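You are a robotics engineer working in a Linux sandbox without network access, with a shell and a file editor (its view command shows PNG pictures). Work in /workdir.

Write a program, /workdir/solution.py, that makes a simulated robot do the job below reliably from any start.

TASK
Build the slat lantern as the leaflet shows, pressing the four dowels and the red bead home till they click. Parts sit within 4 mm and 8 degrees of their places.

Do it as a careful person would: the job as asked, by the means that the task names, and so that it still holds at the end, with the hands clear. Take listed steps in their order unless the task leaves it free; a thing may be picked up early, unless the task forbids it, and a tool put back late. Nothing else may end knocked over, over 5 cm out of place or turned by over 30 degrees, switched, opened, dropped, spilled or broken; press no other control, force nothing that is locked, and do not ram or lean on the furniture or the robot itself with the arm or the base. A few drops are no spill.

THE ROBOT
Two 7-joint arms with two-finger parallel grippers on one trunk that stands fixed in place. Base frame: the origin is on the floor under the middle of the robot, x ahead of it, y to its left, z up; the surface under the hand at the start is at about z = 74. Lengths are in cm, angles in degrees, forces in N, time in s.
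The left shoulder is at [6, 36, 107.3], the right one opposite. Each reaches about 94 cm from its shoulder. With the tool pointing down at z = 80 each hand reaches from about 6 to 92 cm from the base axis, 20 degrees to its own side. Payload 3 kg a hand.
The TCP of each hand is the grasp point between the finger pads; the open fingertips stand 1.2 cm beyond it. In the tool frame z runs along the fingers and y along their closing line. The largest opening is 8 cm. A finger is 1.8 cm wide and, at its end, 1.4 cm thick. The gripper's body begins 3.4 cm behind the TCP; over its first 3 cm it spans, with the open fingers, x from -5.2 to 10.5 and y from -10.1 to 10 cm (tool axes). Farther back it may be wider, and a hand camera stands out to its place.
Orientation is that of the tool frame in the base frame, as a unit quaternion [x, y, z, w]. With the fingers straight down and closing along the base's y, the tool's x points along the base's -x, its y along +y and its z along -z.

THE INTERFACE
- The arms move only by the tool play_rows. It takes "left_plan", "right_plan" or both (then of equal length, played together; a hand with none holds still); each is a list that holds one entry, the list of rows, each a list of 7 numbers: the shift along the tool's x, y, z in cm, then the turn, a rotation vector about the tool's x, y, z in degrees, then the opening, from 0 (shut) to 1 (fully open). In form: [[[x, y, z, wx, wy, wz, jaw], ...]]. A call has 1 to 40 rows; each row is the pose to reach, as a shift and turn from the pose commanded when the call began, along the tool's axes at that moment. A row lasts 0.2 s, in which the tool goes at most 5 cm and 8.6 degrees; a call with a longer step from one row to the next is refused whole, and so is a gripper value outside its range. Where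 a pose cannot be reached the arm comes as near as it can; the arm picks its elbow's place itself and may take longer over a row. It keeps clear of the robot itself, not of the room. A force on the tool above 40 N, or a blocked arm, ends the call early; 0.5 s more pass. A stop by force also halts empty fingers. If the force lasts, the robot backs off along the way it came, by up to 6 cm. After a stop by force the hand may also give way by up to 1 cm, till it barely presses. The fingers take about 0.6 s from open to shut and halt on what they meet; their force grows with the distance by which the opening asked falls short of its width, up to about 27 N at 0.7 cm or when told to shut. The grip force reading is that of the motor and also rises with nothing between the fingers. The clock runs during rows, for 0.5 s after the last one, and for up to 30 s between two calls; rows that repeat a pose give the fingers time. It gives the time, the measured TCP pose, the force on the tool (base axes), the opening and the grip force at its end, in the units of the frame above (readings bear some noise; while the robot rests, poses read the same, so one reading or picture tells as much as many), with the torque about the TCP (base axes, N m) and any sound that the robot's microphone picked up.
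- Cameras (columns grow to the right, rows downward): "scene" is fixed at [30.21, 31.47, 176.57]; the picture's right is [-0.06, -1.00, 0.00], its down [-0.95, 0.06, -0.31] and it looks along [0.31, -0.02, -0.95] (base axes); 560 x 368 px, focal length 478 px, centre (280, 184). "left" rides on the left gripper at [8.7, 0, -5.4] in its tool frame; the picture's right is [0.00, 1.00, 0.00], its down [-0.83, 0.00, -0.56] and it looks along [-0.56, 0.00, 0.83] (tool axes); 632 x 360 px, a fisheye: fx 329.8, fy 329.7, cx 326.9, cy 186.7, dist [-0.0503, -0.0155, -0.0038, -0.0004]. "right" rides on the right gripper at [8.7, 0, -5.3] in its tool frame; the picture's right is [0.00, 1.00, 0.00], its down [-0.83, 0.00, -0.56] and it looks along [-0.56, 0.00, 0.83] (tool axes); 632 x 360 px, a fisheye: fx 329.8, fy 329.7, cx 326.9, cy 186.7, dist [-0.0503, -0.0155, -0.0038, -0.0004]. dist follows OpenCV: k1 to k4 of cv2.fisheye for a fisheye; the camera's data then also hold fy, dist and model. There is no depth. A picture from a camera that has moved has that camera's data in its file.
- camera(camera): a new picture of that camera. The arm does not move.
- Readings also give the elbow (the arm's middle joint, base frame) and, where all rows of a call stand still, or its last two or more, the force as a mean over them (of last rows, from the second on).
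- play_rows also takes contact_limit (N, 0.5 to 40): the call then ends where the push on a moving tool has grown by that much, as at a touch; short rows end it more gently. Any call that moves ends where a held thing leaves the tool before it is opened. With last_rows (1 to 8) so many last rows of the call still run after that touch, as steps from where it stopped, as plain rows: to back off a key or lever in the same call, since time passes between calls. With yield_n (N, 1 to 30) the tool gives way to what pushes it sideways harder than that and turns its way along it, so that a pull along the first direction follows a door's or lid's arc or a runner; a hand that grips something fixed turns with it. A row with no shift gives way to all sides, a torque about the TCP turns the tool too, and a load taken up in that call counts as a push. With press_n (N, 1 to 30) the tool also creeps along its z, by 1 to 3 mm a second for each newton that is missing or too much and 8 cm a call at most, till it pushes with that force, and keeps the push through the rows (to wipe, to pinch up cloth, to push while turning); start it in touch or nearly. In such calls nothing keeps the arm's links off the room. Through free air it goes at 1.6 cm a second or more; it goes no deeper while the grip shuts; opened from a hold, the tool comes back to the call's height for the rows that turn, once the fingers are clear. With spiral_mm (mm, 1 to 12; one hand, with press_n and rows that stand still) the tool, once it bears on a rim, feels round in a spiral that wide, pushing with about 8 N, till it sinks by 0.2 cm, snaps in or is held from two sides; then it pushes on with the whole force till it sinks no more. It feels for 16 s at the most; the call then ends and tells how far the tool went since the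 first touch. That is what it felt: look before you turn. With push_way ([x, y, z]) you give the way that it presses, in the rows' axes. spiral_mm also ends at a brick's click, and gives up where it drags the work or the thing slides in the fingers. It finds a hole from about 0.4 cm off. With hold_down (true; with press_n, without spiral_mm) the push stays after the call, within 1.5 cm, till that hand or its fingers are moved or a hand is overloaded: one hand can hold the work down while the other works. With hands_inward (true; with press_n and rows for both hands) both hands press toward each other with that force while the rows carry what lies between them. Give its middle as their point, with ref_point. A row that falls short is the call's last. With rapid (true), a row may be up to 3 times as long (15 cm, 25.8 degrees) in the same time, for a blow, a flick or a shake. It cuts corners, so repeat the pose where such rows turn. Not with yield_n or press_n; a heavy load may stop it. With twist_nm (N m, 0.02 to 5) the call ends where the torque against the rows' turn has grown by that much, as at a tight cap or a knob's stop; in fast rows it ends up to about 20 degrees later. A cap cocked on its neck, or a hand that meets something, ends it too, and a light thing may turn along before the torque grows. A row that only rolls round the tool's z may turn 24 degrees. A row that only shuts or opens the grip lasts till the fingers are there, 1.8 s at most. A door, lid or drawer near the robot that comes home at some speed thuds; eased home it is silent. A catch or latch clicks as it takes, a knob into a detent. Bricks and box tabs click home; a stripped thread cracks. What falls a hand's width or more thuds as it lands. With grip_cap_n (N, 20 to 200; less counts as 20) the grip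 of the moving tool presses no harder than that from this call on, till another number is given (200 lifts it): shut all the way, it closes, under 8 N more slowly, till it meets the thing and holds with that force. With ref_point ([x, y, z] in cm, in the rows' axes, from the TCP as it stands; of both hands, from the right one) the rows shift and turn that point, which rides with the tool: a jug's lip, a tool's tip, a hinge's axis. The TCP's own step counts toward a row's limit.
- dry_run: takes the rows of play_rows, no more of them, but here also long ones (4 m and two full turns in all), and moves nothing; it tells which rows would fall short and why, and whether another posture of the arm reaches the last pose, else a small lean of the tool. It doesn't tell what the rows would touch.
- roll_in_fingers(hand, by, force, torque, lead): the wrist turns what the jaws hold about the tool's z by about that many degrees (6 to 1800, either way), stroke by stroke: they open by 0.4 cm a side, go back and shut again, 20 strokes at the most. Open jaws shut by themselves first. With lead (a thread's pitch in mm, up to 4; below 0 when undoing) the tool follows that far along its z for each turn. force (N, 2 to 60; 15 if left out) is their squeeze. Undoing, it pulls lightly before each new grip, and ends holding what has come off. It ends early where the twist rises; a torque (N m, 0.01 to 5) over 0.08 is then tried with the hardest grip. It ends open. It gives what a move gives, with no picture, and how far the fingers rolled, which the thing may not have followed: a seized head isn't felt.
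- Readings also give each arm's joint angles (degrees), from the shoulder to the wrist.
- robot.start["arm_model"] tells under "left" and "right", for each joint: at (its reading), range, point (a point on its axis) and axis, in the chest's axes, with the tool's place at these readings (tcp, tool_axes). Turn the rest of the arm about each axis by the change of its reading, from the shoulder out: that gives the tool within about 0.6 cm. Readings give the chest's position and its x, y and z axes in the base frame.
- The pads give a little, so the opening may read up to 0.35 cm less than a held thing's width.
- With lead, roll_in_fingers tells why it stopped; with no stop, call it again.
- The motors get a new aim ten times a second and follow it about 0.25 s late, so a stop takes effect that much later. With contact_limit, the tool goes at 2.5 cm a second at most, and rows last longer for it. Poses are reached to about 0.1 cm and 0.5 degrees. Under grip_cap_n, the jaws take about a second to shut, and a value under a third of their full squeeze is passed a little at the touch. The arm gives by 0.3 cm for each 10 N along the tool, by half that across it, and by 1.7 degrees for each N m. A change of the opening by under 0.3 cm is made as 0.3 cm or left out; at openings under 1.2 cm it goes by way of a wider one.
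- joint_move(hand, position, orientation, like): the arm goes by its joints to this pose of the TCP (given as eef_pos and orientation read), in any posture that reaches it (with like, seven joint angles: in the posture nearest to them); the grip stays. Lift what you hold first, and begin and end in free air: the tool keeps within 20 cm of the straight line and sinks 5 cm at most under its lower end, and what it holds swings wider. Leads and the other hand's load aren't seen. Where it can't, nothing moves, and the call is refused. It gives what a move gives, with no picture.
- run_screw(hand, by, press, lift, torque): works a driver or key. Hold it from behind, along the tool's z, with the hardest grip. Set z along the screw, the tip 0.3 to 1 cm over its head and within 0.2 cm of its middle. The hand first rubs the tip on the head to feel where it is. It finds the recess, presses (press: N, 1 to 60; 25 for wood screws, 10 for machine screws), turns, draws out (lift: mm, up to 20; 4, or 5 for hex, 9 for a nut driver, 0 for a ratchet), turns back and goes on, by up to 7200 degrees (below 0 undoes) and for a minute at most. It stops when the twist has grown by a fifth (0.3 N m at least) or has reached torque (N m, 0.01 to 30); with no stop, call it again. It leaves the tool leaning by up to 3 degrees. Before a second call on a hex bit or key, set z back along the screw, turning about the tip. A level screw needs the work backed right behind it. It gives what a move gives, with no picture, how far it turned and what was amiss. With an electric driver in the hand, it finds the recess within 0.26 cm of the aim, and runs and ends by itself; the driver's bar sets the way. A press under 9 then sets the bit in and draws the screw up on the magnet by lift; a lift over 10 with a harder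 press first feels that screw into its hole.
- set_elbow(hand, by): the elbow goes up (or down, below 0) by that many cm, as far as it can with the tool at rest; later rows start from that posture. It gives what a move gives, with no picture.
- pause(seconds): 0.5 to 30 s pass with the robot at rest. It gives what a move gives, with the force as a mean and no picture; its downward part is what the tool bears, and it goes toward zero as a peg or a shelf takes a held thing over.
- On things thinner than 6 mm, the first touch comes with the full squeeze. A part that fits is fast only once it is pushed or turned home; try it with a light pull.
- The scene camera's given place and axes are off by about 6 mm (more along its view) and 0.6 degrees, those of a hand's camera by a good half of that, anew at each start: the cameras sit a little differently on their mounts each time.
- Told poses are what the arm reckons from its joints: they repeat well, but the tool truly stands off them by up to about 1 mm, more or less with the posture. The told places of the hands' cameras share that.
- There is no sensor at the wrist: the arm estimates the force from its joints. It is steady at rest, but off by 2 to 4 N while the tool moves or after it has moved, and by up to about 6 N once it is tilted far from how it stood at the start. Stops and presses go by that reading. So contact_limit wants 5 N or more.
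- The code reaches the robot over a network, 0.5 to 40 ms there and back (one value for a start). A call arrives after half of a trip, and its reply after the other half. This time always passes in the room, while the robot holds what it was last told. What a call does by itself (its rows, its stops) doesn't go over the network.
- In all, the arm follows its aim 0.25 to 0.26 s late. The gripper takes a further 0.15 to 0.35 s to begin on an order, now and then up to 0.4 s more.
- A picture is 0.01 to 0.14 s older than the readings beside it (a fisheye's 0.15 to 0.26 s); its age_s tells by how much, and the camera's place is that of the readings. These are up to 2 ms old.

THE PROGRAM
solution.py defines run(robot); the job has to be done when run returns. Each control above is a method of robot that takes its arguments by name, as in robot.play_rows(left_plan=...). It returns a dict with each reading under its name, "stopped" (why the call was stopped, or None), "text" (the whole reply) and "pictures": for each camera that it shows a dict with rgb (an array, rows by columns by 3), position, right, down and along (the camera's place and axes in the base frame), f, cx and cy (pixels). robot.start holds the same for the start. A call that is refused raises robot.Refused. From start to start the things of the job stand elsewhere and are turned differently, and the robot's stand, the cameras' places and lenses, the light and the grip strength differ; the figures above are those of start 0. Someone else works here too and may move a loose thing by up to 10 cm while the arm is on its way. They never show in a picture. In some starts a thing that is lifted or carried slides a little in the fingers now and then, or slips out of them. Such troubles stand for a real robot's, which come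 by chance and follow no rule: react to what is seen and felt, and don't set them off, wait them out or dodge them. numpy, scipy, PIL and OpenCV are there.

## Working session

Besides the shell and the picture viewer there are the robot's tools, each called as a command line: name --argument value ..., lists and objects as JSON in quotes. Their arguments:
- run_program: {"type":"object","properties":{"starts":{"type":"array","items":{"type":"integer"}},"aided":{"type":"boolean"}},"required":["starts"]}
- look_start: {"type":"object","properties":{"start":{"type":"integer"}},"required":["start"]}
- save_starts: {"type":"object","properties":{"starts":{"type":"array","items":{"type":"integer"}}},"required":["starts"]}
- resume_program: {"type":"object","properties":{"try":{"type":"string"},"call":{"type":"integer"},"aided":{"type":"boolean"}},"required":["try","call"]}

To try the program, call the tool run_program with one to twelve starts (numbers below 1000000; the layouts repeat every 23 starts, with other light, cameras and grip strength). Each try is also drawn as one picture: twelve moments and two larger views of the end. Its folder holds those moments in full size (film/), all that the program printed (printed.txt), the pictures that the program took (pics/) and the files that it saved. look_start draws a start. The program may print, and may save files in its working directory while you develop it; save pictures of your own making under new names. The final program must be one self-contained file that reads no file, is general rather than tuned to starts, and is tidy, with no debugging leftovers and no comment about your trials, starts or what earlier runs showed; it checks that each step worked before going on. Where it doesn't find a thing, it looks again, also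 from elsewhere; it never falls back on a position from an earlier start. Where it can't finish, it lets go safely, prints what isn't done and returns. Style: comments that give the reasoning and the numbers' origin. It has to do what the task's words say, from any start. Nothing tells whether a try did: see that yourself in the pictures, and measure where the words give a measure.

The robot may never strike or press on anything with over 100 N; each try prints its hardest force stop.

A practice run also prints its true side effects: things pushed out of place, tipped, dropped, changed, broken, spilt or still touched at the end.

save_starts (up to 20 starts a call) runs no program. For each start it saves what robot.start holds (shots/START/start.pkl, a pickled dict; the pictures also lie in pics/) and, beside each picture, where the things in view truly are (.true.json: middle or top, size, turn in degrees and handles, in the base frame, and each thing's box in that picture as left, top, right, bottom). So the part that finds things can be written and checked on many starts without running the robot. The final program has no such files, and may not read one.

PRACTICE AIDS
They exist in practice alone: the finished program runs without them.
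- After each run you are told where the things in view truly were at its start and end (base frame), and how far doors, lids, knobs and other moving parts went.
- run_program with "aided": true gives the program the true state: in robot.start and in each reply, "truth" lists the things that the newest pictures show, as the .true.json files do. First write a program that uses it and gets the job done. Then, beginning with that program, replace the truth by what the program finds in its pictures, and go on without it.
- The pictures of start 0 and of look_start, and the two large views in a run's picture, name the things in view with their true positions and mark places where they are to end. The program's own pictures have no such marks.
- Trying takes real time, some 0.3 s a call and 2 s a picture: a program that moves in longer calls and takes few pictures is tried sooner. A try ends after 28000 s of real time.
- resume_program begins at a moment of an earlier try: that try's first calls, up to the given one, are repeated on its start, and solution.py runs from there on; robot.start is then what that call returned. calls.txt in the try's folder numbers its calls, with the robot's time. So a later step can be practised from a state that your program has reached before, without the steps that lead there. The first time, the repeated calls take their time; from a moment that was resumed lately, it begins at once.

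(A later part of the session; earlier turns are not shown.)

```bash
cd /workdir; cat dev/parts/30_vision.py dev/parts/40_arms.py
```

```text
# ---------------------------------------------------------------------------------------------
# Pictures
# ---------------------------------------------------------------------------------------------
# Hue (degrees) and saturation of each material once the table has been balanced to grey. The
# ranges are wide enough for shaded sides and for highlights, where the red channel clips.
COLOURS = {"red": ((-20, 10), (0.42, 2)), "orange": ((12, 37), (0.59, 2)),
           "yellow": ((38, 70), (0.54, 2)), "green": ((105, 165), (0.28, 2)),
           "glass": ((90, 165), (0.17, 2)), "blue": ((205, 250), (0.24, 2)),
           "brown": ((7, 28), (0.22, 0.66)), "wood": ((25, 100), (0.13, 0.64)),
           "dull": ((-999, 999), (-1, 0.25))}


class Camera:
    """What is learnt about a hand's camera: its mount's error and its colour cast."""

    def __init__(self):
        self.mount = np.zeros(6)  # a shift and a turn, in the camera's own axes
        self.grey = None


def sample(image, pixels):
    """The image's values at pixels of any shape (..., 2); zero outside."""
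    flat = np.asarray(pixels, np.float32).reshape(-1, 2)
    padded = np.vstack([flat, np.zeros((-len(flat) % 512, 2), np.float32)]).reshape(-1, 512, 2)
    values = cv2.remap(image, padded, None, cv2.INTER_LINEAR).reshape(-1, *image.shape[2:])
    return values[:len(flat)].reshape(*np.shape(pixels)[:-1], *image.shape[2:])


class View:
    """A picture of a hand's fisheye camera. hands are the grippers, which may hide things."""

    def __init__(self, picture, camera, hands=()):
        self.camera, self.hands = camera, list(hands)
        self.rgb = cv2.GaussianBlur(picture["rgb"].astype(np.float32), (0, 0), 0.6)
        axes = np.array([picture["right"], picture["down"], picture["along"]], float).T
        self.told = Pose(picture["position"], Rotation.from_matrix(axes).as_matrix())
        self.focal = np.array([picture["f"], picture["fy"]])
        self.centre = np.array([picture["cx"], picture["cy"]])
        self.lens = np.array(picture["dist"], float)
        self.maps = {}
        if camera.grey is None:
            camera.grey = self.table_colour()

    @property
    def pose(self):
        mount = self.camera.mount
        return self.told @ Pose(mount[:3], from_vector(mount[3:]))

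    def project(self, points):
        """The pixels of points, by OpenCV's fisheye model; far outside for those behind."""
        own = self.pose.inward(points)
        off = norm(own[..., :2]) + 1e-9
        angle = np.arctan2(off, own[..., 2])
        bent = np.where(angle < 1.3, angle * np.polyval([*self.lens[::-1], 1], angle ** 2), 9.0)
        return self.centre + self.focal * own[..., :2] * (bent / off)[..., None]

    def shows(self, points, things=(), border=3):
        """Which points lie in the picture (within the lens' bright circle) and are not hidden."""
        pixels, eye = self.project(points), self.pose.pos
        size = np.array(self.rgb.shape[1::-1])
        seen = ((pixels > border) & (pixels < size - 1 - border)).all(-1)
        seen &= norm((pixels - self.centre) / self.focal) < 0.93
        for thing in [*self.hands, *things]:
            if seen.any():
                seen[seen] = ~thing.hides(eye, points[seen])
        return seen

    def table_colour(self):
        """The colour of the table, which fills most of a picture taken from high above it."""
        spots = np.mgrid[-14:15, -20:21, 0:1].reshape(3, -1).T.astype(float)
        ahead = self.told.rot[:, 2]
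        spots += self.told.pos + ahead * (TABLE - self.told.pos[2]) / ahead[2]
        colours = sample(self.rgb, self.project(spots[self.shows(spots)]))
        bright = colours.max(1)
        colours = colours[(colours.min(1) > 0.64 * bright) & (bright < 250) & (bright > 60)]
        return np.median(colours / colours[:, 1:2], 0).astype(np.float32)

    def colour(self, name):
        """How well each pixel has a colour, from 0 to 1. White and the glass's tint go by contrast alone."""
        if "hsv" not in self.maps:
            self.maps["hsv"] = cv2.cvtColor(self.rgb / self.camera.grey / 255, cv2.COLOR_RGB2HSV)
        if name not in self.maps:
            hue, strength, value = cv2.split(self.maps["hsv"])
            if name == "white":
                self.maps[name] = 4 * np.log(self.rgb[..., 1:].mean(-1) + 10)
            elif name == "tint":
                self.maps[name] = 3.5 * np.log((self.rgb[..., 1] + 10) / (self.rgb[..., 0] + 10))
            else:
                (h0, h1), (s0, s1) = COLOURS[name]
                hue = np.where(hue > 300, hue - 360, hue)
                self.maps[name] = (np.clip(np.minimum(hue - h0, h1 - hue) / 4 + 0.5, 0, 1)
                                   * np.clip(np.minimum(strength - s0, s1 - strength) / 0.08 + 0.5, 0, 1)
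                                   * np.clip(value / 0.04 - 0.5, 0, 1)).astype(np.float32)
        return self.maps[name]


# ---------------------------------------------------------------------------------------------
# Fitting a model to the edges in pictures
# ---------------------------------------------------------------------------------------------
def outline(solid, pose, view, spacing=5.0):
    """Points on a solid's outline, in its own frame, and the outline's outward normals in the picture."""
    eye = pose.inward(view.pose.pos)
    rays = unit(solid.corners - eye)
    ahead = unit(rays.mean(0))
    across = unit(cross(ahead, np.eye(3)[np.argmin(np.abs(ahead))]))
    flat = rays @ np.array([across, cross(ahead, across)]).T / np.maximum(rays @ ahead, 0.02)[:, None]
    ring = solid.corners[cv2.convexHull((flat * 1000).astype(np.float32), returnPoints=False)[:, 0]]
    ring = np.vstack([ring, ring[:1]])
    rays = unit(ring - eye)
    run = np.r_[0, np.cumsum(norm(np.diff(rays, axis=0)))] * view.focal[0]
    count = int(np.clip(run[-1] / spacing, 28, 160))
    marks = (np.arange(count) + 0.5) * run[-1] / count
    points, before, after = (np.stack([np.interp(marks + d, run, ring[:, i]) for i in range(3)], 1)
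                             for d in (0, -1.5, 1.5))
    here, back, forth = (view.project(pose.outward(p)) for p in (points, before, after))
    along = unit(forth - back)
    normals = np.stack([along[:, 1], -along[:, 0]], 1)
    inward = view.project(pose.outward(points + 0.01 * ((solid.low + solid.high) / 2 - points))) - here
    normals *= -np.sign((normals * inward).sum(1))[:, None]
    straight = (unit(forth - here) * unit(here - back)).sum(1) > 0.9  # corners are blurred away
    return points[straight], normals[straight]


class Edges:
    """Where a thing's outline is found in one view, within reach (cm) of where it is expected."""

    def __init__(self, thing, view, reach, others=()):
        self.thing, self.view = thing, view
        found = [self.search(s, reach, others) for s in thing.solids if s.colour]
        self.expected = sum(f[0] for f in found)
        self.points, self.normals, self.pixels = (np.vstack([f[i] for f in found]) for i in (1, 2, 3))

    def search(self, solid, reach, others):
        view, pose = self.view, self.thing.pose
        points, normals = outline(solid, pose, view)
        own = [s for s in self.thing.solids if s is not solid and s.low[2] >= solid.high[2] - 1e-6]
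        hiding = [t for t in others if t is not self.thing]
        seen = view.shows(pose.outward(points), hiding + ([Thing("rest", pose, own)] if own else []))
        points, normals = points[seen], normals[seen]
        if len(points) == 0:
            return 0, points, normals, normals
        places = pose.outward(points)
        pixels = view.project(places)
        span = np.clip(reach * view.focal[0] / norm(places - view.pose.pos), 2.0, 40.0)
        steps = np.arange(-np.ceil(span.max()) - 4, np.ceil(span.max()) + 4.1, 0.5)
        lines = pixels[:, None] + steps[:, None] * normals[:, None]
        # First the step from the thing's colour to another one, the nearest of equal ones.
        step = np.r_[np.ones(5), np.zeros(3), -np.ones(5)] / 5
        fall = ndimage.correlate1d(sample(view.colour(solid.colour), lines), step, axis=1, mode="nearest")
        fall *= fall >= ndimage.maximum_filter1d(fall, 7, axis=1)
        near = np.abs(steps) / span[:, None]
        best = np.argmax(np.where(near <= 1, np.minimum(fall, 1) * (1 - 0.35 * near), -1), 1)
        rows = np.arange(len(points))
        good = fall[rows, best] > 0.35
        # Then, to a fraction of a pixel, the steepest change of the picture itself next to it.
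        side = np.stack([normals[:, 1], -normals[:, 0]], 1)[:, None]
        rgb = sum(sample(view.rgb, lines + k * side) for k in (-1, 0, 1))
        slope = norm(ndimage.gaussian_filter1d(rgb, 1.3, axis=1, order=1))
        peak = np.argmax(np.where(np.abs(steps - steps[best][:, None]) <= 2.0, slope, -1), 1)
        a, b, c = (slope[rows, peak + k] for k in (-1, 0, 1))
        good &= (b >= a) & (b >= c)
        offset = steps[peak] + 0.25 * np.clip((a - c) / np.minimum(a - 2 * b + c, -1e-6), -1, 1)
        pixels = pixels + offset[:, None] * normals
        return len(points), points[good], normals[good], pixels[good]

    def errors(self):
        """How far, in pixels, the model's outline lies outside the edges found."""
        model = self.view.project(self.thing.pose.outward(self.points))
        return ((model - self.pixels) * self.normals).sum(1)


# How far a pose may be off, for its shifts and its turns about the thing's own axes (0: fixed).
ON_TABLE = (3, 3, 0, 0, 0, 30)
ROUND = (3, 3, 0, 0, 0, 0)
MOUNT = (0.3, 0.3, 0.5, 0.35, 0.35, 0.35)  # the given errors of a camera's mount


def adjust(edges, freedom, cameras=(), start=None):
    """Moves things (and cameras' mounts) so that the models' outlines lie on the edges.

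    freedom gives for each thing how far it may be off the pose in start. Edges count as good to
    half a pixel, and those far off count little.
    """
    things = list(freedom)
    start = start or {t: t.pose for t in things}
    scales = np.array([freedom[t] for t in things] + [MOUNT] * len(cameras), float).reshape(-1, 6)
    free = scales > 0
    now = np.zeros(scales.shape)
    for i, thing in enumerate(things):
        pivot = Pose(thing.centre)
        change = (start[thing] @ pivot).inverse() @ thing.pose @ pivot
        now[i] = np.r_[change.pos, to_vector(change.rot)]
    for i, camera in enumerate(cameras):
        now[len(things) + i] = camera.mount

    def errors(x):
        now[free] = x * scales[free]
        for thing, row in zip(things, now):
            thing.pose = (start[thing] @ Pose(thing.centre + row[:3], from_vector(row[3:]))
                          @ Pose(-thing.centre))
        for camera, row in zip(cameras, now[len(things):]):
            camera.mount = row.copy()
        return np.concatenate([e.errors() for e in edges]) / 0.5

    x = now[free] / scales[free]
    for _ in range(3):  # Gauss-Newton steps, each with its weights found by iteration
        off, step = errors(x), np.zeros(len(x))
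        slopes = np.array([errors(x + d) - off for d in 0.001 * np.eye(len(x))]) / 0.001
        for _ in range(12):
            # Edges count fully up to the typical error, so that a model that is far off is drawn in.
            left = off + step @ slopes
            soft = max(1.5, np.percentile(np.abs(left), 60)) if len(left) else 1.5
            weighted = slopes / (1 + (left / soft) ** 2)
            step = np.linalg.solve(weighted @ slopes.T + np.eye(len(x)), -weighted @ off - x)
        x = x + step
        if np.abs(step @ slopes).max(initial=0) < 1:
            break
    errors(x)


FOUND = 0.45  # the agreement from which a thing counts as found; a true fit gives 0.7 and more


def agreement(edges):
    """The share of the expected outline that was found within 1.5 pixels (or 0.6 mm, close up)."""
    hits = 0
    for e in edges:
        near = e.view.focal[0] * 0.06 / norm(e.thing.pose.outward(e.points) - e.view.pose.pos)
        hits += (np.abs(e.errors()) < np.maximum(near, 1.5)).sum()
    return hits / max(sum(e.expected for e in edges), 12)


def fit(thing, views, freedom, others=(), reaches=(0.8, 0.4, 0.2), riders=()):
    """Fits a thing, with parts seated on it, to views, searching ever closer; gives the agreement."""
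    def edges(reach):
        return [Edges(t, view, reach, others) for t in (thing, *riders) for view in views]

    start = {thing: thing.pose}
    for reach in reaches:
        found = edges(reach)
        if sum(len(e.points) for e in found) < 8:
            return 0.0
        adjust(found, {thing: freedom}, start=start)
    return agreement(edges(0.2))
# ---------------------------------------------------------------------------------------------
# The arms
# ---------------------------------------------------------------------------------------------
# From the arm's model: the wrist joint lies 20.7 behind the TCP and 8.8 off the tool's axis, on
# the shoulder's side. Upper arm and forearm span 71.9 when straight; at 71 the elbow still bends
# by 18 degrees.
WRIST_BACK, WRIST_OFF = 20.7, 8.8
UPPER_ARM, FOREARM, STRETCH = 32.66, 39.28, 71.0
# The last joint goes from -209 to 119. Near its ends the arm swings its elbow out, toward the wall.
ROLL_MIDDLE, ROLL_PLAY = -45.0, 140.0
LEAST_STEEP = np.cos(np.radians(50))  # leaning farther, the wrist nears the end of its bend and flips
ROW_TURN = 7.5  # of the 8.6 degrees that a row may turn


class Linkage:
    """An arm's joints, from its given model, in order to tell beforehand where its elbow will go."""

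    def __init__(self, start, side):
        model = start["arm_model"][side]
        chest = Pose(start["chest position"], np.array(start["chest axes"]).T)
        self.zero, self.limits = np.array(model["at"]), np.array(model["range"])
        self.points, self.axes = chest.outward(model["point"]), unit(np.array(model["axis"]) @ chest.rot.T)
        self.tool = chest @ Pose(model["tcp"], np.array(model["tool_axes"]).T)

    def chain(self, joints):
        """The tool's pose, and a point and the direction of each joint's axis."""
        link, points, axes = Pose(), [], []
        for point, axis, angle in zip(self.points, self.axes, joints - self.zero):
            points.append(link.outward(point))
            axes.append(link.rot @ axis)
            rot = from_vector(axis * angle)
            link = link @ Pose(point - rot @ point, rot)
        return link @ self.tool, np.array(points), np.array(axes)

    def follow(self, joints, pose, elbow_shift=0.0):
        """The joints after a step to a pose near by, with the elbow shifted along y on top of that.

        The robot takes the least change of the joints that gets it there, so that its elbow swings
        out by up to 10 cm as the hand turns; this tells the elbow's place to about 0.3 cm.
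        """
        now, points, axes = self.chain(joints)
        rates = np.vstack([np.radians(cross(axes, now.pos - points)).T, axes.T])
        step = np.linalg.pinv(rates) @ np.r_[pose.pos - now.pos, to_vector(pose.rot @ now.rot.T)]
        if elbow_shift:
            idle = np.linalg.svd(rates)[2][-1]  # the way to move that leaves the tool where it is
            step += idle * elbow_shift / (np.radians(cross(axes[:3], points[3] - points[:3]))[:, 1] @ idle[:3])
        return joints + step

    def allows(self, joints):
        return ((joints > self.limits[:, 0] + 3) & (joints < self.limits[:, 1] - 3)).all()


class Arm:
    """One arm: its readings, its shape and its moves. load is what it holds, in the tool frame."""

    def __init__(self, robot, side):
        self.robot, self.side = robot, side
        self.sign = 1 if side == "left" else -1
        self.shoulder = np.array([6.0, 36.0 * self.sign, 107.3])
        # Its rest is out of the other hand's way and, on the left, clear of the wall and the door.
        self.rest = tool([52, 34 if side == "left" else -42, TABLE + 29])
        self.camera, self.load, self.jaw, self.clicked = Camera(), None, 1.0, False
        # The wrist's housing stands out by 12.5 toward the other arm and by 5.8 on the outer side.
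        # The forearm joins it on the inner side and fills out toward the elbow.
        inner, outer = -12.5 * self.sign, 5.8 * self.sign
        self.wrist_shape = Thing("wrist", Pose(), [post(5.4, *sorted((inner, outer)))])
        self.forearm_shape = Thing("forearm", Pose(), [
            Box([-5.5, min(inner, edge), start], [5.5, max(inner, edge), end])
            for edge, start, end in ((0, 3, 11), (outer / 2, 11, 17), (outer, 17, 28))])
        # The elbow's housing stands out by 13 on the outer side; it is given 2.5 to spare.
        self.elbow_shape = Thing("elbow", Pose(), [post(7, *sorted((0, 15.5 * self.sign)))])
        self.linkage = Linkage(robot.start, side)
        self.note(robot.start)

    def note(self, reply):
        def reading(name):
            return np.array(reply[f"{self.side}_{name}"], float)

        self.pose = Pose(reading("eef_pos"), Rotation.from_quat(reading("orientation")).as_matrix())
        self.width, self.force = float(reading("width")), reading("wrist_force")
        self.joints = reading("joint angles")
        self.elbow = reading("elbow")  # DEV
        self.clicked |= bool(re.search(r"heard:.*(snap|click)", reply["text"]))
        self.text = reply["text"]  # DEV

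    # --- geometry ---
    def roll(self, pose):
        """The last joint's angle at a pose, from the middle of its range."""
        return wrap(self.sign * heading(pose.inward(self.shoulder)) - ROLL_MIDDLE)

    def spare(self, pose):
        """How much farther the arm could stretch than it has to."""
        x, y, z = pose.inward(self.shoulder)
        return STRETCH - np.hypot(np.hypot(x, y) - WRIST_OFF, z + WRIST_BACK)

    def reaches(self, pose):
        return self.spare(pose) >= 0 and abs(self.roll(pose)) <= ROLL_PLAY and -pose.rot[2, 2] > LEAST_STEEP

    def drawn_in(self, pose):
        """The pose, shifted toward the shoulder as far as it takes to reach it."""
        while self.spare(pose) < 0:
            pose = pose.shifted(0.5 * unit((self.shoulder - pose.pos) * [1, 1, 0]))
        return pose

    def usual_posture(self, pose):
        """Wrist and elbow at a pose, with the elbow up, and turned inward if the hand is far out."""
        toward = self.shoulder - [0, 15 * self.sign * (pose.pos[1] * self.sign > 40), 0]
        wrist = frame(pose.outward([0, 0, -WRIST_BACK]), pose.rot[:, 2], toward - pose.pos).outward([WRIST_OFF, 0, 0])
        span = norm(self.shoulder - wrist)
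        rise = np.arccos(min((FOREARM ** 2 + span ** 2 - UPPER_ARM ** 2) / (2 * FOREARM * span), 1))
        return wrist, frame(wrist, toward - wrist, UP).outward(FOREARM * np.array([np.sin(rise), 0, np.cos(rise)]))

    def limbs(self, pose, joints=None):
        """Wrist and forearm at a pose; where the joints are known, the elbow as well."""
        if joints is None:
            (wrist, elbow), known = self.usual_posture(pose), []
        else:
            _, points, axes = self.linkage.chain(joints)
            wrist, elbow = points[5], points[3]
            hinge = axes[3] * np.sign(self.linkage.axes[3, 1])
            known = [self.elbow_shape.at(frame(elbow, hinge, UP))]
        across = cross(pose.rot[:, 2], wrist - pose.pos)
        return [self.wrist_shape.at(frame(wrist, across, pose.rot[:, 2])),
                self.forearm_shape.at(frame(wrist, elbow - wrist, cross(across, elbow - wrist))), *known]

    def body(self):
        """The whole arm as it stands."""
        return [self.finger_pair(fat=0.3), HAND.at(self.pose), *self.limbs(self.pose, self.joints)]

    def finger_pair(self, pose=None, width=None, fat=0.0):
        width = self.width if width is None else width
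        return fingers(round(width, 1), fat).at(pose or self.pose)

    def carried(self, pose=None):
        return self.load.at((pose or self.pose) @ self.load.pose)

    def line(self, start, goal, pace):
        """Poses from start to goal, pace apart, with half steps at both ends.

        The turn about the vertical goes the way round that the last joint allows.
        """
        leans = [swing(-UP, p.rot[:, 2]) for p in (start, goal)]
        yaws = []
        for pose, lean in zip((start, goal), leans):
            middle = heading(pose.pos - self.shoulder) + self.sign * ROLL_MIDDLE
            yaws.append(middle + wrap(heading((from_vector(-lean) @ pose.rot @ DOWN)[:, 0]) - middle))
        turned = abs(yaws[1] - yaws[0]) + norm(leans[1] - leans[0])
        count = int(np.ceil(max(norm(goal.pos - start.pos) / pace, turned / ROW_TURN, 1)))
        shares = [*((np.arange(count) + 0.5) / count), 1.0]
        return [Pose(start.pos + s * (goal.pos - start.pos),
                     from_vector(leans[0] + s * (leans[1] - leans[0]))
                     @ turn("z", yaws[0] + s * (yaws[1] - yaws[0])) @ DOWN) for s in shares]

    # --- moves ---
    def play(self, poses, **options):
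        """Goes through poses; gives the reason of a stop, or None.

        Rows are reckoned from the measured pose: in free air it is the commanded one, and after a
        stop or a press it is all that is known.
        """
        while poses:
            back, rows = self.pose.inverse(), []
            for pose in poses[:40]:
                step = back @ pose
                rows.append([*map(float, step.pos), *map(float, to_vector(step.rot)), self.jaw])
                if norm(rows[-1][3:6]) > 165:  # a rotation vector flips over at 180 degrees
                    break
            poses = poses[len(rows):]
            reply = self.robot.play_rows(**{self.side + "_plan": [rows]}, **options)
            self.note(reply)
            if reply["stopped"]:
                return reply["stopped"]
        return None

    def move(self, *goals, pace=3.5, settle=0, **options):
        """Goes along straight lines; settle is a number of rows to stand still for at the end."""
        poses = [self.pose]
        for goal in goals:
            poses += self.line(poses[-1], goal, pace)
        return self.play(poses[1:] + poses[-1:] * settle, **options)

    def take_posture(self, joints):
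        """Swings the elbow round while the hand stays where it is."""
        try:
            reply = self.robot.joint_move(
                hand=self.side, position=self.pose.pos.tolist(), like=joints.tolist(),
                orientation=Rotation.from_matrix(self.pose.rot).as_quat().tolist())
        except self.robot.Refused as refusal:
            return str(refusal)
        self.note(reply)
        trace("posture", self.joints, self.joints - joints, self.elbow)  # DEV
        return reply["stopped"]

    def set_fingers(self, width, **options):
        """Opens to a width; 0 shuts them."""
        self.jaw = float(np.clip(width / 8, 0, 1))
        self.play([self.pose] * 3, **options)

    def picture(self):
        return self.robot.camera(camera=self.side)["pictures"][self.side]
```

```bash
cd /workdir; cat dev/parts/50_finding.py dev/parts/60_bench.py
```

```text
# ---------------------------------------------------------------------------------------------
# Finding things
# ---------------------------------------------------------------------------------------------
def find_leaflet(views):
    """The middle of the leaflet's foot: where its border is brightest against its surroundings."""
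    def border(inset):
        half, up = LEAFLET_WIDE / 2 - inset, np.linspace(2, 14, 9)
        sides = [np.stack([0 * up, 0 * up + y, up], 1) for y in (-half, half)]
        foot = [[0, y, inset] for y in np.linspace(-19, 19, 18)]
        return leaflet(Pose()).pose.outward(np.vstack([*sides, foot]))

    def contrast(feet, inset):
        total, count = 0, 0
        for view in views:
            inner, outer = (feet[:, None] + border(d) for d in (inset, -inset))
            seen = (view.shows(inner.reshape(-1, 3)) & view.shows(outer.reshape(-1, 3))).reshape(len(feet), -1)
            white = view.colour("white")
            rise = sample(white, view.project(inner)) - sample(white, view.project(outer))
            total, count = total + (np.clip(rise, -1, 1) * seen).sum(1), count + seen.sum(1)
        return total / np.maximum(count, 24)

    # The first search covers all places from which the parts in front of it could be reached.
    best = np.array([82.0, 16.0, TABLE])
    for long, wide, step in ((14, 24, 0.7), (1, 1, 0.1)):
        feet = best + np.mgrid[-long:long:step, -wide:wide:step, 0:1].reshape(3, -1).T
        scores = contrast(feet, max(step, 0.3))
        best = feet[np.argmax(scores)]
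    return Pose(best) if scores.max() > 0.3 else None


def find_room(views):
    """The room, from the leaflet and from the two edges of the table that lie near it."""
    foot = find_leaflet(views)
    if foot is None:
        return None

    def edge(lines, across):
        """The line along which the brightness steps most steadily, away from coloured things."""
        steps = 0
        for view in views:
            sides = [view.project(lines + d * np.array(across)) for d in (-0.25, 0.25, -0.9, 0.9)]
            white = [sample(view.colour("white"), side) for side in sides]
            step = white[0] - white[1] - (white[2] - white[3]) * 0.25 / 0.9  # less a shadow's even slope
            step *= np.min([sample(view.colour("dull"), side) for side in sides], 0)
            step *= view.shows(lines.reshape(-1, 3), [leaflet(foot)], 8).reshape(step.shape)
            steps = steps + np.abs(np.clip(step, -0.1, 0.1).mean(1)) + np.abs(np.median(step, 1))
        return lines[np.argmax(steps), 0]

    side = foot.outward(np.mgrid[-26:16:0.5, 28:44:0.1, 0:1].transpose(2, 1, 3, 0)[:, :, 0])
    front = foot.outward(np.mgrid[-38:-25:0.1, -15:25:0.5, 0:1].transpose(1, 2, 3, 0)[:, :, 0])
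    return Room(standing(edge(front, [1, 0, 0])[0], edge(side, [0, 1, 0])[1]), foot)


# How each kind is sought from above: its colour, the height at which it is cut, and the length
# and width of that cut (no width: a disc). Of the shade, which is clear, only the rim is sure to show.
LOOKS = {"base": ("brown", BASE_HIGH, BASE_SIDE, BASE_SIDE),
         "roof": ("wood", ROOF_HIGH, ROOF_SIDE, ROOF_SIDE),
         "rack": ("wood", RACK_HIGH, RACK_LONG, RACK_WIDE),
         "shade": ("glass", SHADE_HIGH, 2 * SHADE_RADIUS, None),
         **{c + " slat": (c, SLAT_HIGH, SLAT_LONG, SLAT_WIDE) for c in LAYERS},
         "tea light": ("white", LIGHT_HIGH, 2 * LIGHT_RADIUS, None),
         "bead": ("red", SLAT_HIGH, 2 * BEAD_RADIUS, None)}
CELL = 1 / 3


def stencil(long, wide, yaw, hollow):
    """A filter that gives the mean within a shape less the mean over a band around it."""
    half = int((np.hypot(long, wide or 0) / 2 + 1.5) / CELL)
    points = np.mgrid[-half:half + 1, -half:half + 1, 0:1].transpose(1, 2, 3, 0)[:, :, 0] * CELL
    shape = block(long, wide, 99) if wide else post(long / 2, 0, 99)
    out = shape.distance(points @ turn("z", yaw) + 50 * UP)
    inside, band = np.clip(0.5 - out / CELL, 0, 1), (out > 0.35) & (out < 1.2)
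    inside *= (out > -0.35) | (not hollow)
    return (inside / inside.sum() - band / band.sum()).astype(np.float32)


class Overview:
    """The table as seen from above, put together from several views."""

    def __init__(self, views, room):
        self.views, self.room, self.cuts = views, room, {}
        cells = np.mgrid[-3:TABLE_DEEP + 2:CELL, -OWN_WIDE - 3:3:CELL, 0:1]
        self.grid = room.corner.outward(cells.transpose(1, 2, 3, 0)[:, :, 0])

    def sheet(self, colour, height):
        """The colour's map on a level plane; near and steep views count most."""
        if height not in self.cuts:
            points, cut = self.grid.reshape(-1, 3) + height * UP, []
            for view in self.views:
                ray = view.pose.pos - points
                weight = view.shows(points, [self.room.leaflet]) * (ray[:, 2] / norm(ray) ** 2) ** 2
                cut.append((view.project(points), weight))
            self.cuts[height] = cut
        total = sum(weight * sample(view.colour(colour), pixels)
                    for view, (pixels, weight) in zip(self.views, self.cuts[height]))
        weights = sum(weight for _, weight in self.cuts[height])
        sheet = np.where(weights > 0, total / (weights + 1e-12), np.median(total / (weights + 1e-12)))
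        return sheet.reshape(self.grid.shape[:2]).astype(np.float32)

    def guesses(self, name, known):
        """Likely poses of a kind of thing, the best first, away from the known things."""
        colour, height, long, wide = LOOKS[name]
        sheet = self.sheet(colour, height)
        yaws = np.arange(0, 90 if wide == long else 180, 5) if wide else [0]
        scores = np.array([cv2.filter2D(sheet, -1, stencil(long, wide, yaw, name == "shade"))
                           for yaw in yaws])
        score = scores.max(0) * self.room.on_table(self.grid, 0.3)
        for thing in known:
            score[thing.distance(self.grid + 0.2 * UP) < 0.5] = 0
        for _ in range(6):
            cell = np.unravel_index(np.argmax(score), score.shape)
            if score[cell] < 0.22:
                return
            guess = Thing(name, standing(*self.grid[cell][:2], yaws[np.argmax(scores[:, cell[0], cell[1]])]))
            yield guess
            score[guess.distance(self.grid + 0.2 * UP) < 0.8] = 0


def best_views(thing, views, others, count=5):
    """The nearest views that show much of a thing."""
    def shown(view):
        return view.shows(thing.skin()[::7], [t for t in others if t is not thing]).mean() > 0.45

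    return sorted(filter(shown, views), key=lambda v: norm(v.pose.pos - thing.middle))[:count]


def freedom_of(thing):
    """How a thing that stands on the table can be out of place."""
    return ROUND if thing.is_round else ON_TABLE


def has_flame(light, views):
    """Tells the tea light from other bright spots."""
    flame = light.pose.outward([[0, 0, z] for z in (2.1, 2.4, 2.7)])
    return np.mean([sample(v.colour("dull"), v.project(flame)).mean() for v in views]) < 0.5


def find(names, views, room, known=(), count=5):
    """Seeks one thing for each of the names and fits it to count views; gives those found."""
    overview, found = Overview(views, room), []
    for name in (n for n in LOOKS if n in names):
        wanted = names.count(name)
        for guess in overview.guesses(name, [*known, *found]):
            others = [*known, *found, room.leaflet]
            seen_in = best_views(guess, views, others, count)
            if not seen_in or fit(guess, seen_in, freedom_of(guess), others, (1.0, 0.5, 0.3)) < FOUND:
                continue
            if any(t.distance(guess.middle) < 0.3 for t in [*known, *found]):
                continue
            if name == "tea light" and not has_flame(guess, seen_in):
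                continue
            found.append(guess)
            wanted -= 1
            if not wanted:
                break
    return found


def is_mark(name):
    """Things with long, sharp edges serve as marks for the calibration."""
    return name.split()[-1] in ("base", "roof", "slat")


def calibrate(views, things):
    """Fits the cameras' mounts, together with the marks, to views from several sides."""
    marks = [t for t in things if is_mark(t.name)]
    cameras = list({id(v.camera): v.camera for v in views}.values())
    for reach in (0.8, 0.4, 0.25):
        edges = [Edges(t, v, reach, things) for t in marks for v in views
                 if norm(t.middle - v.pose.pos) < 38]
        adjust(edges, {t: ON_TABLE for t in marks}, cameras)


def along_grain(base, views, others):
    """The base's pose with its x axis along the grain, where the brightness varies least."""
    spots = np.mgrid[-5.6:5.7:0.4, -5.6:5.7:0.4, 0:1].transpose(1, 2, 3, 0)[:, :, 0]
    bare = (norm(spots) > RING_RADIUS + 0.7) & (np.abs(np.abs(spots[..., :2]) - HOLE).max(-1) > 0.9)
    points, streaks = base.pose.outward(spots + UP * BASE_HIGH), np.zeros(2)
    for view in best_views(base, views, others, 3):
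        seen = bare & view.shows(points.reshape(-1, 3), [t for t in others if t is not base]).reshape(bare.shape)
        white = np.where(seen, sample(view.colour("white"), view.project(points)), np.nan)
        streaks += [np.nanmedian(np.abs(w[4:] - 2 * w[2:-2] + w[:-4])) for w in (white, white.T)]
    return base.pose @ Pose(rot=turn("z", 90 * np.argmin(streaks)))
# ---------------------------------------------------------------------------------------------
# The bench: what lies where, and how the hands get about
# ---------------------------------------------------------------------------------------------
# Clearances. Things are known to about 0.15 cm, the room and the hand's own shape to about 0.4.
FINGER_ROOM, BODY_ROOM = 0.15, 0.55
TRAVEL_ROOMS = (2.0, 0.7, 0.35)  # in free moves the arm lags and cuts corners, so more is better
TOUCH = 10.0  # a push that counts as a touch; the force reading is off by up to 6 N

# Where the hands look from, as seen from the table's near left corner: x, y, z, yaw, pitch. The
# yaws differ widely because only a turn about the vertical shows how a camera sits in its mount.
LOOKOUTS = {"left": [(6, -16, 23, 0, 0), (20, -14, 28, 0, -10), (18, -30, 21, -70, 0),
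                     (16, -36, 20, 0, 0), (18, -42, 21, 55, 0), (8, -52, 25, -15, 0)],
            "right": [(6, -64, 26, 0, 0), (24, -68, 28, 0, -5), (12, -50, 22, 55, 0),
                      (14, -58, 23, -30, 0)]}
RIDERS = ("dowel", "slat", "roof")  # the parts that show where their holder stands
KIT = ["base", "roof", "rack", "shade", "tea light", "bead"] + [c + " slat" for c in LAYERS] * 2


class Bench:
    def __init__(self, robot):
        self.robot = robot
        self.left, self.right = Arm(robot, "left"), Arm(robot, "right")
        self.room = None
        self.loose = []  # what stands on the table
        self.seated = []  # what sits in the rack or on the base

    def other(self, arm):
        return self.right if arm is self.left else self.left

    @property
    def things(self):
        return self.loose + self.seated

    def named(self, name):
        return [t for t in self.loose if t.name == name]

    def on(self, holder):
        return [t for t in self.seated if t.holder is holder]

    def scene(self):
        """All that can hide something from a camera."""
        return [*self.things, self.room.leaflet, *(a.carried() for a in (self.left, self.right) if a.load)]

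    # --- getting about ---
    def space(self, arm=None, without=(), also=()):
        """What is in the way; with an arm, the other arm too."""
        large = [*self.room.furniture, *also, *(self.other(arm).body() if arm else ())]
        return Space([t for t in self.things if t not in without], large)

    @staticmethod
    def in_way(arm, space, pose, width=None, load=None, room=None, limbs=True):
        """The things that the arm comes too near to at a pose; room is the clearance for all of it."""
        found = space.touched(arm.finger_pair(pose, width), room or FINGER_ROOM)
        for body in (HAND.at(pose), *(arm.limbs(pose) if limbs else ())):
            found |= space.touched(body, room or BODY_ROOM)
        if load:
            found |= space.touched(load.at(pose @ load.pose), room or FINGER_ROOM)
        return found

    def ways(self, arm, goal):
        """Ways to a goal: over the top, ever higher, straight or by a place with room to turn in."""
        top = max(arm.pose.pos[2], goal.pos[2])
        for height in (top, top + 3, top + 7, top + 12):
            first, last = (arm.drawn_in(Pose([*p.pos[:2], height], p.rot)) for p in (arm.pose, goal))
            yield [first, last, goal]
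            middle = self.room.corner.inward((first.pos + last.pos) / 2)
            for x, y in ((middle[0], -18), (12, -18), (8, -26)):
                via = self.room.corner.outward([min(x, middle[0]), min(y, middle[1]), middle[2]])
                yield [first, *(arm.drawn_in(Pose(via, p.rot)) for p in (first, last)), last, goal]

    @staticmethod
    def with_elbow(arm, space, way, then):
        """The way, with a swing of the elbow put in where the limbs need one to stay clear; or None.

        then are the poses that follow on it. A swing is given by the joints' angles at its end.
        """
        def clear(joints):
            pose = arm.linkage.chain(joints)[0]
            near = [space.touched(limb, BODY_ROOM) for limb in arm.limbs(pose, joints)]
            return arm.linkage.allows(joints) and near

        def run_through(joints, poses):
            """The joints at each of the poses, as far as the limbs stay clear."""
            found = [joints]
            for a, b in zip(poses, poses[1:]):
                for pose in arm.line(a, b, 2.5):
                    joints = arm.linkage.follow(joints, pose)
                    if not fits(joints):
                        return found
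                found.append(joints)
            return found

        def fits(joints):
            near = clear(joints)
            return near and all(now <= before for now, before in zip(near, at_first))

        at_first = clear(arm.joints) or [set()] * 3
        poses = [arm.pose, *way, *then]
        plain = run_through(arm.joints, poses)
        if len(plain) == len(poses):
            return way
        for i, start in list(enumerate(plain[:len(way) + 1]))[::-1]:
            joints = start
            for shift in range(1, 15):
                joints = arm.linkage.follow(arm.linkage.follow(joints, poses[i], -arm.sign), poses[i])
                # The joints go straight to their new angles, and the hand strays meanwhile.
                strayed = arm.linkage.chain((start + joints) / 2)[0]
                if norm(strayed.pos - poses[i].pos) > 2.0 or not fits(joints):
                    break
                if shift % 3 == 2 and len(run_through(joints, poses[i:])) == len(poses) - i:
                    if not any(Bench.in_way(arm, space, p, load=arm.load, room=1.0, limbs=False)
                               for p in (poses[i], strayed)):
                        return [*way[:i], joints, *way[i:]]
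        return None

    def route(self, arm, goal, then=()):
        """A free way to a goal, with as much room as can be had, or None."""
        if not arm.reaches(goal):
            return None
        space = self.space(arm)

        def too_near(pose, room):
            return self.in_way(arm, space, pose, load=arm.load, room=room, limbs=False)

        def free(pose, room, near):
            found = too_near(pose, room)
            if arm.spare(pose) < -0.5 or not found <= near:
                return False
            rising = norm((pose.pos - arm.pose.pos)[:2]) < 0.5 and pose.pos[2] >= arm.pose.pos[2]
            return not found or too_near(pose, 0.1) <= (touching if rising else set())

        touching, ways = too_near(arm.pose, 0.1), list(self.ways(arm, goal))
        for room in TRAVEL_ROOMS:
            # What the hand is near to at either end can't be given that much room on the way.
            near = too_near(arm.pose, room) | too_near(goal, room)
            for whole in list(ways):
                way = [b for a, b in zip([arm.pose] + whole, whole) if b is goal or not a.close_to(b)]
                if all(free(p, room, near) for a, b in zip([arm.pose] + way, way) for p in arm.line(a, b, 1.4)):
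                    way = self.with_elbow(arm, space, way, then)
                    if way:
                        return way
                    ways.remove(whole)
        return None

    @staticmethod
    def go(arm, way):
        """Follows a way and comes to rest; gives the reason of a stop, or None."""
        for i, step in enumerate(way):
            if not isinstance(step, Pose):
                return (way[:i] and Bench.go(arm, way[:i])) or arm.take_posture(step) or (
                    way[i + 1:] and Bench.go(arm, way[i + 1:])) or None
        # Only on the way down could something that stands unseen be caught against the table.
        if way[-1].pos[2] < min([arm.pose, *way][-2].pos[2] - 1, TABLE + 15):
            return arm.move(*way[:-1]) or arm.move(way[-1], pace=0.5, settle=2, contact_limit=TOUCH)
        return arm.move(*way, settle=2)

    def travel(self, arm, goal, then=()):
        """Takes a hand to a goal in free air, in a posture from which it can go on through then."""
        way = self.route(arm, goal, then)
        if way is None:
            self.park(self.other(arm))
            way = self.route(arm, goal, then)
        if way is None:
            raise Trouble(f"there is no free way for the {arm.side} hand")
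        stopped = self.go(arm, way)
        trace("travel", arm.side, len(way), stopped, arm.pose.pos, arm.joints, arm.elbow)  # DEV
        if stopped:
            raise Trouble(f"the {arm.side} hand was stopped on its way ({stopped})")
        if not arm.pose.close_to(goal):
            raise Trouble(f"the {arm.side} hand fell short of its goal")

    def park(self, arm):
        """Takes a hand out of the other one's way, to the front of its own shoulder."""
        way = None if arm.pose.close_to(arm.rest) else self.route(arm, arm.rest)
        if way:
            self.go(arm, way)

    # --- looking ---
    def look(self, arm):
        return View(arm.picture(), arm.camera, [arm.finger_pair(fat=0.15), *self.other(arm).body()])

    def tour(self):
        """Pictures of the whole table, from all lookouts that can be got to."""
        views = []
        for arm in (self.left, self.right):
            for x, y, z, yaw, pitch in LOOKOUTS[arm.side]:
                spot = arm.drawn_in(self.room.corner @ tool([x, y, z], yaw, pitch))
                if self.route(arm, spot):
                    self.travel(arm, spot)
                    views.append(self.look(arm))
                    views[-1].hands += [arm.carried()] if arm.load else []
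            self.park(arm)
        return views

    def survey(self):
        """Finds the room and the kit, and calibrates the cameras on it."""
        # Nothing is known yet but that the hands start in free air, high over the table's front.
        self.right.move(self.right.rest)
        for y, pitch in ((22, 8), (12, 15), (30, 15)):
            self.left.move(tool([56, y, TABLE + 31], 0, pitch), settle=2)
            first = self.look(self.left)
            self.room = find_room([first])
            if self.room:
                break
        else:
            raise Trouble("the leaflet isn't to be seen")
        views = [first] + self.tour()
        self.room = find_room(views) or self.room
        # Until the cameras are calibrated their views disagree, so each mark is sought in one alone.
        calibrate(views, find([n for n in KIT if is_mark(n)], views, self.room, count=1))
        self.room = find_room(views) or self.room
        self.loose = find(KIT, views, self.room)
        calibrate(views, self.loose)
        for thing in self.loose:
            fit(thing, best_views(thing, views, self.things), freedom_of(thing), self.things, (0.3,))
        for base in self.named("base"):
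            base.pose = along_grain(base, views, self.things)
        for rack in self.named("rack"):
            self.seated += [Seated("dowel", rack, Pose([k * RACK_PITCH, 0, RACK_FLOOR]))
                            for k in (-1.5, -0.5, 0.5, 1.5)]

    def resurvey(self):
        """Looks the whole table over again, and seeks what is no longer where it was."""
        views = self.tour()
        for thing in list(self.loose):
            riders = [t for t in self.on(thing) if t.kind in RIDERS]
            seen_in = best_views(thing, views, self.loose)
            score = fit(thing, seen_in, freedom_of(thing), self.things, (0.5, 0.25), riders)
            if score < FOUND:
                trace("gone", thing.name, thing.pose.pos, score)  # DEV
                self.loose.remove(thing)
                for again in find([thing.name], views, self.room, self.loose):
                    turns = [again.pose @ t for t in turns_of(thing)]
                    thing.pose = min(turns, key=lambda pose: abs(wrap(pose.yaw - thing.pose.yaw)))
                    self.loose.append(thing)
                    trace("again", thing.name, thing.pose.pos)  # DEV
        missing = list(KIT)
        for thing in self.things + [arm.load for arm in (self.left, self.right) if arm.load]:
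            if thing.name in missing:
                missing.remove(thing.name)
        found = find(missing, views, self.room, self.things)
        trace("missing", missing, [(t.name, t.pose.pos) for t in found])  # DEV
        self.loose += found
```

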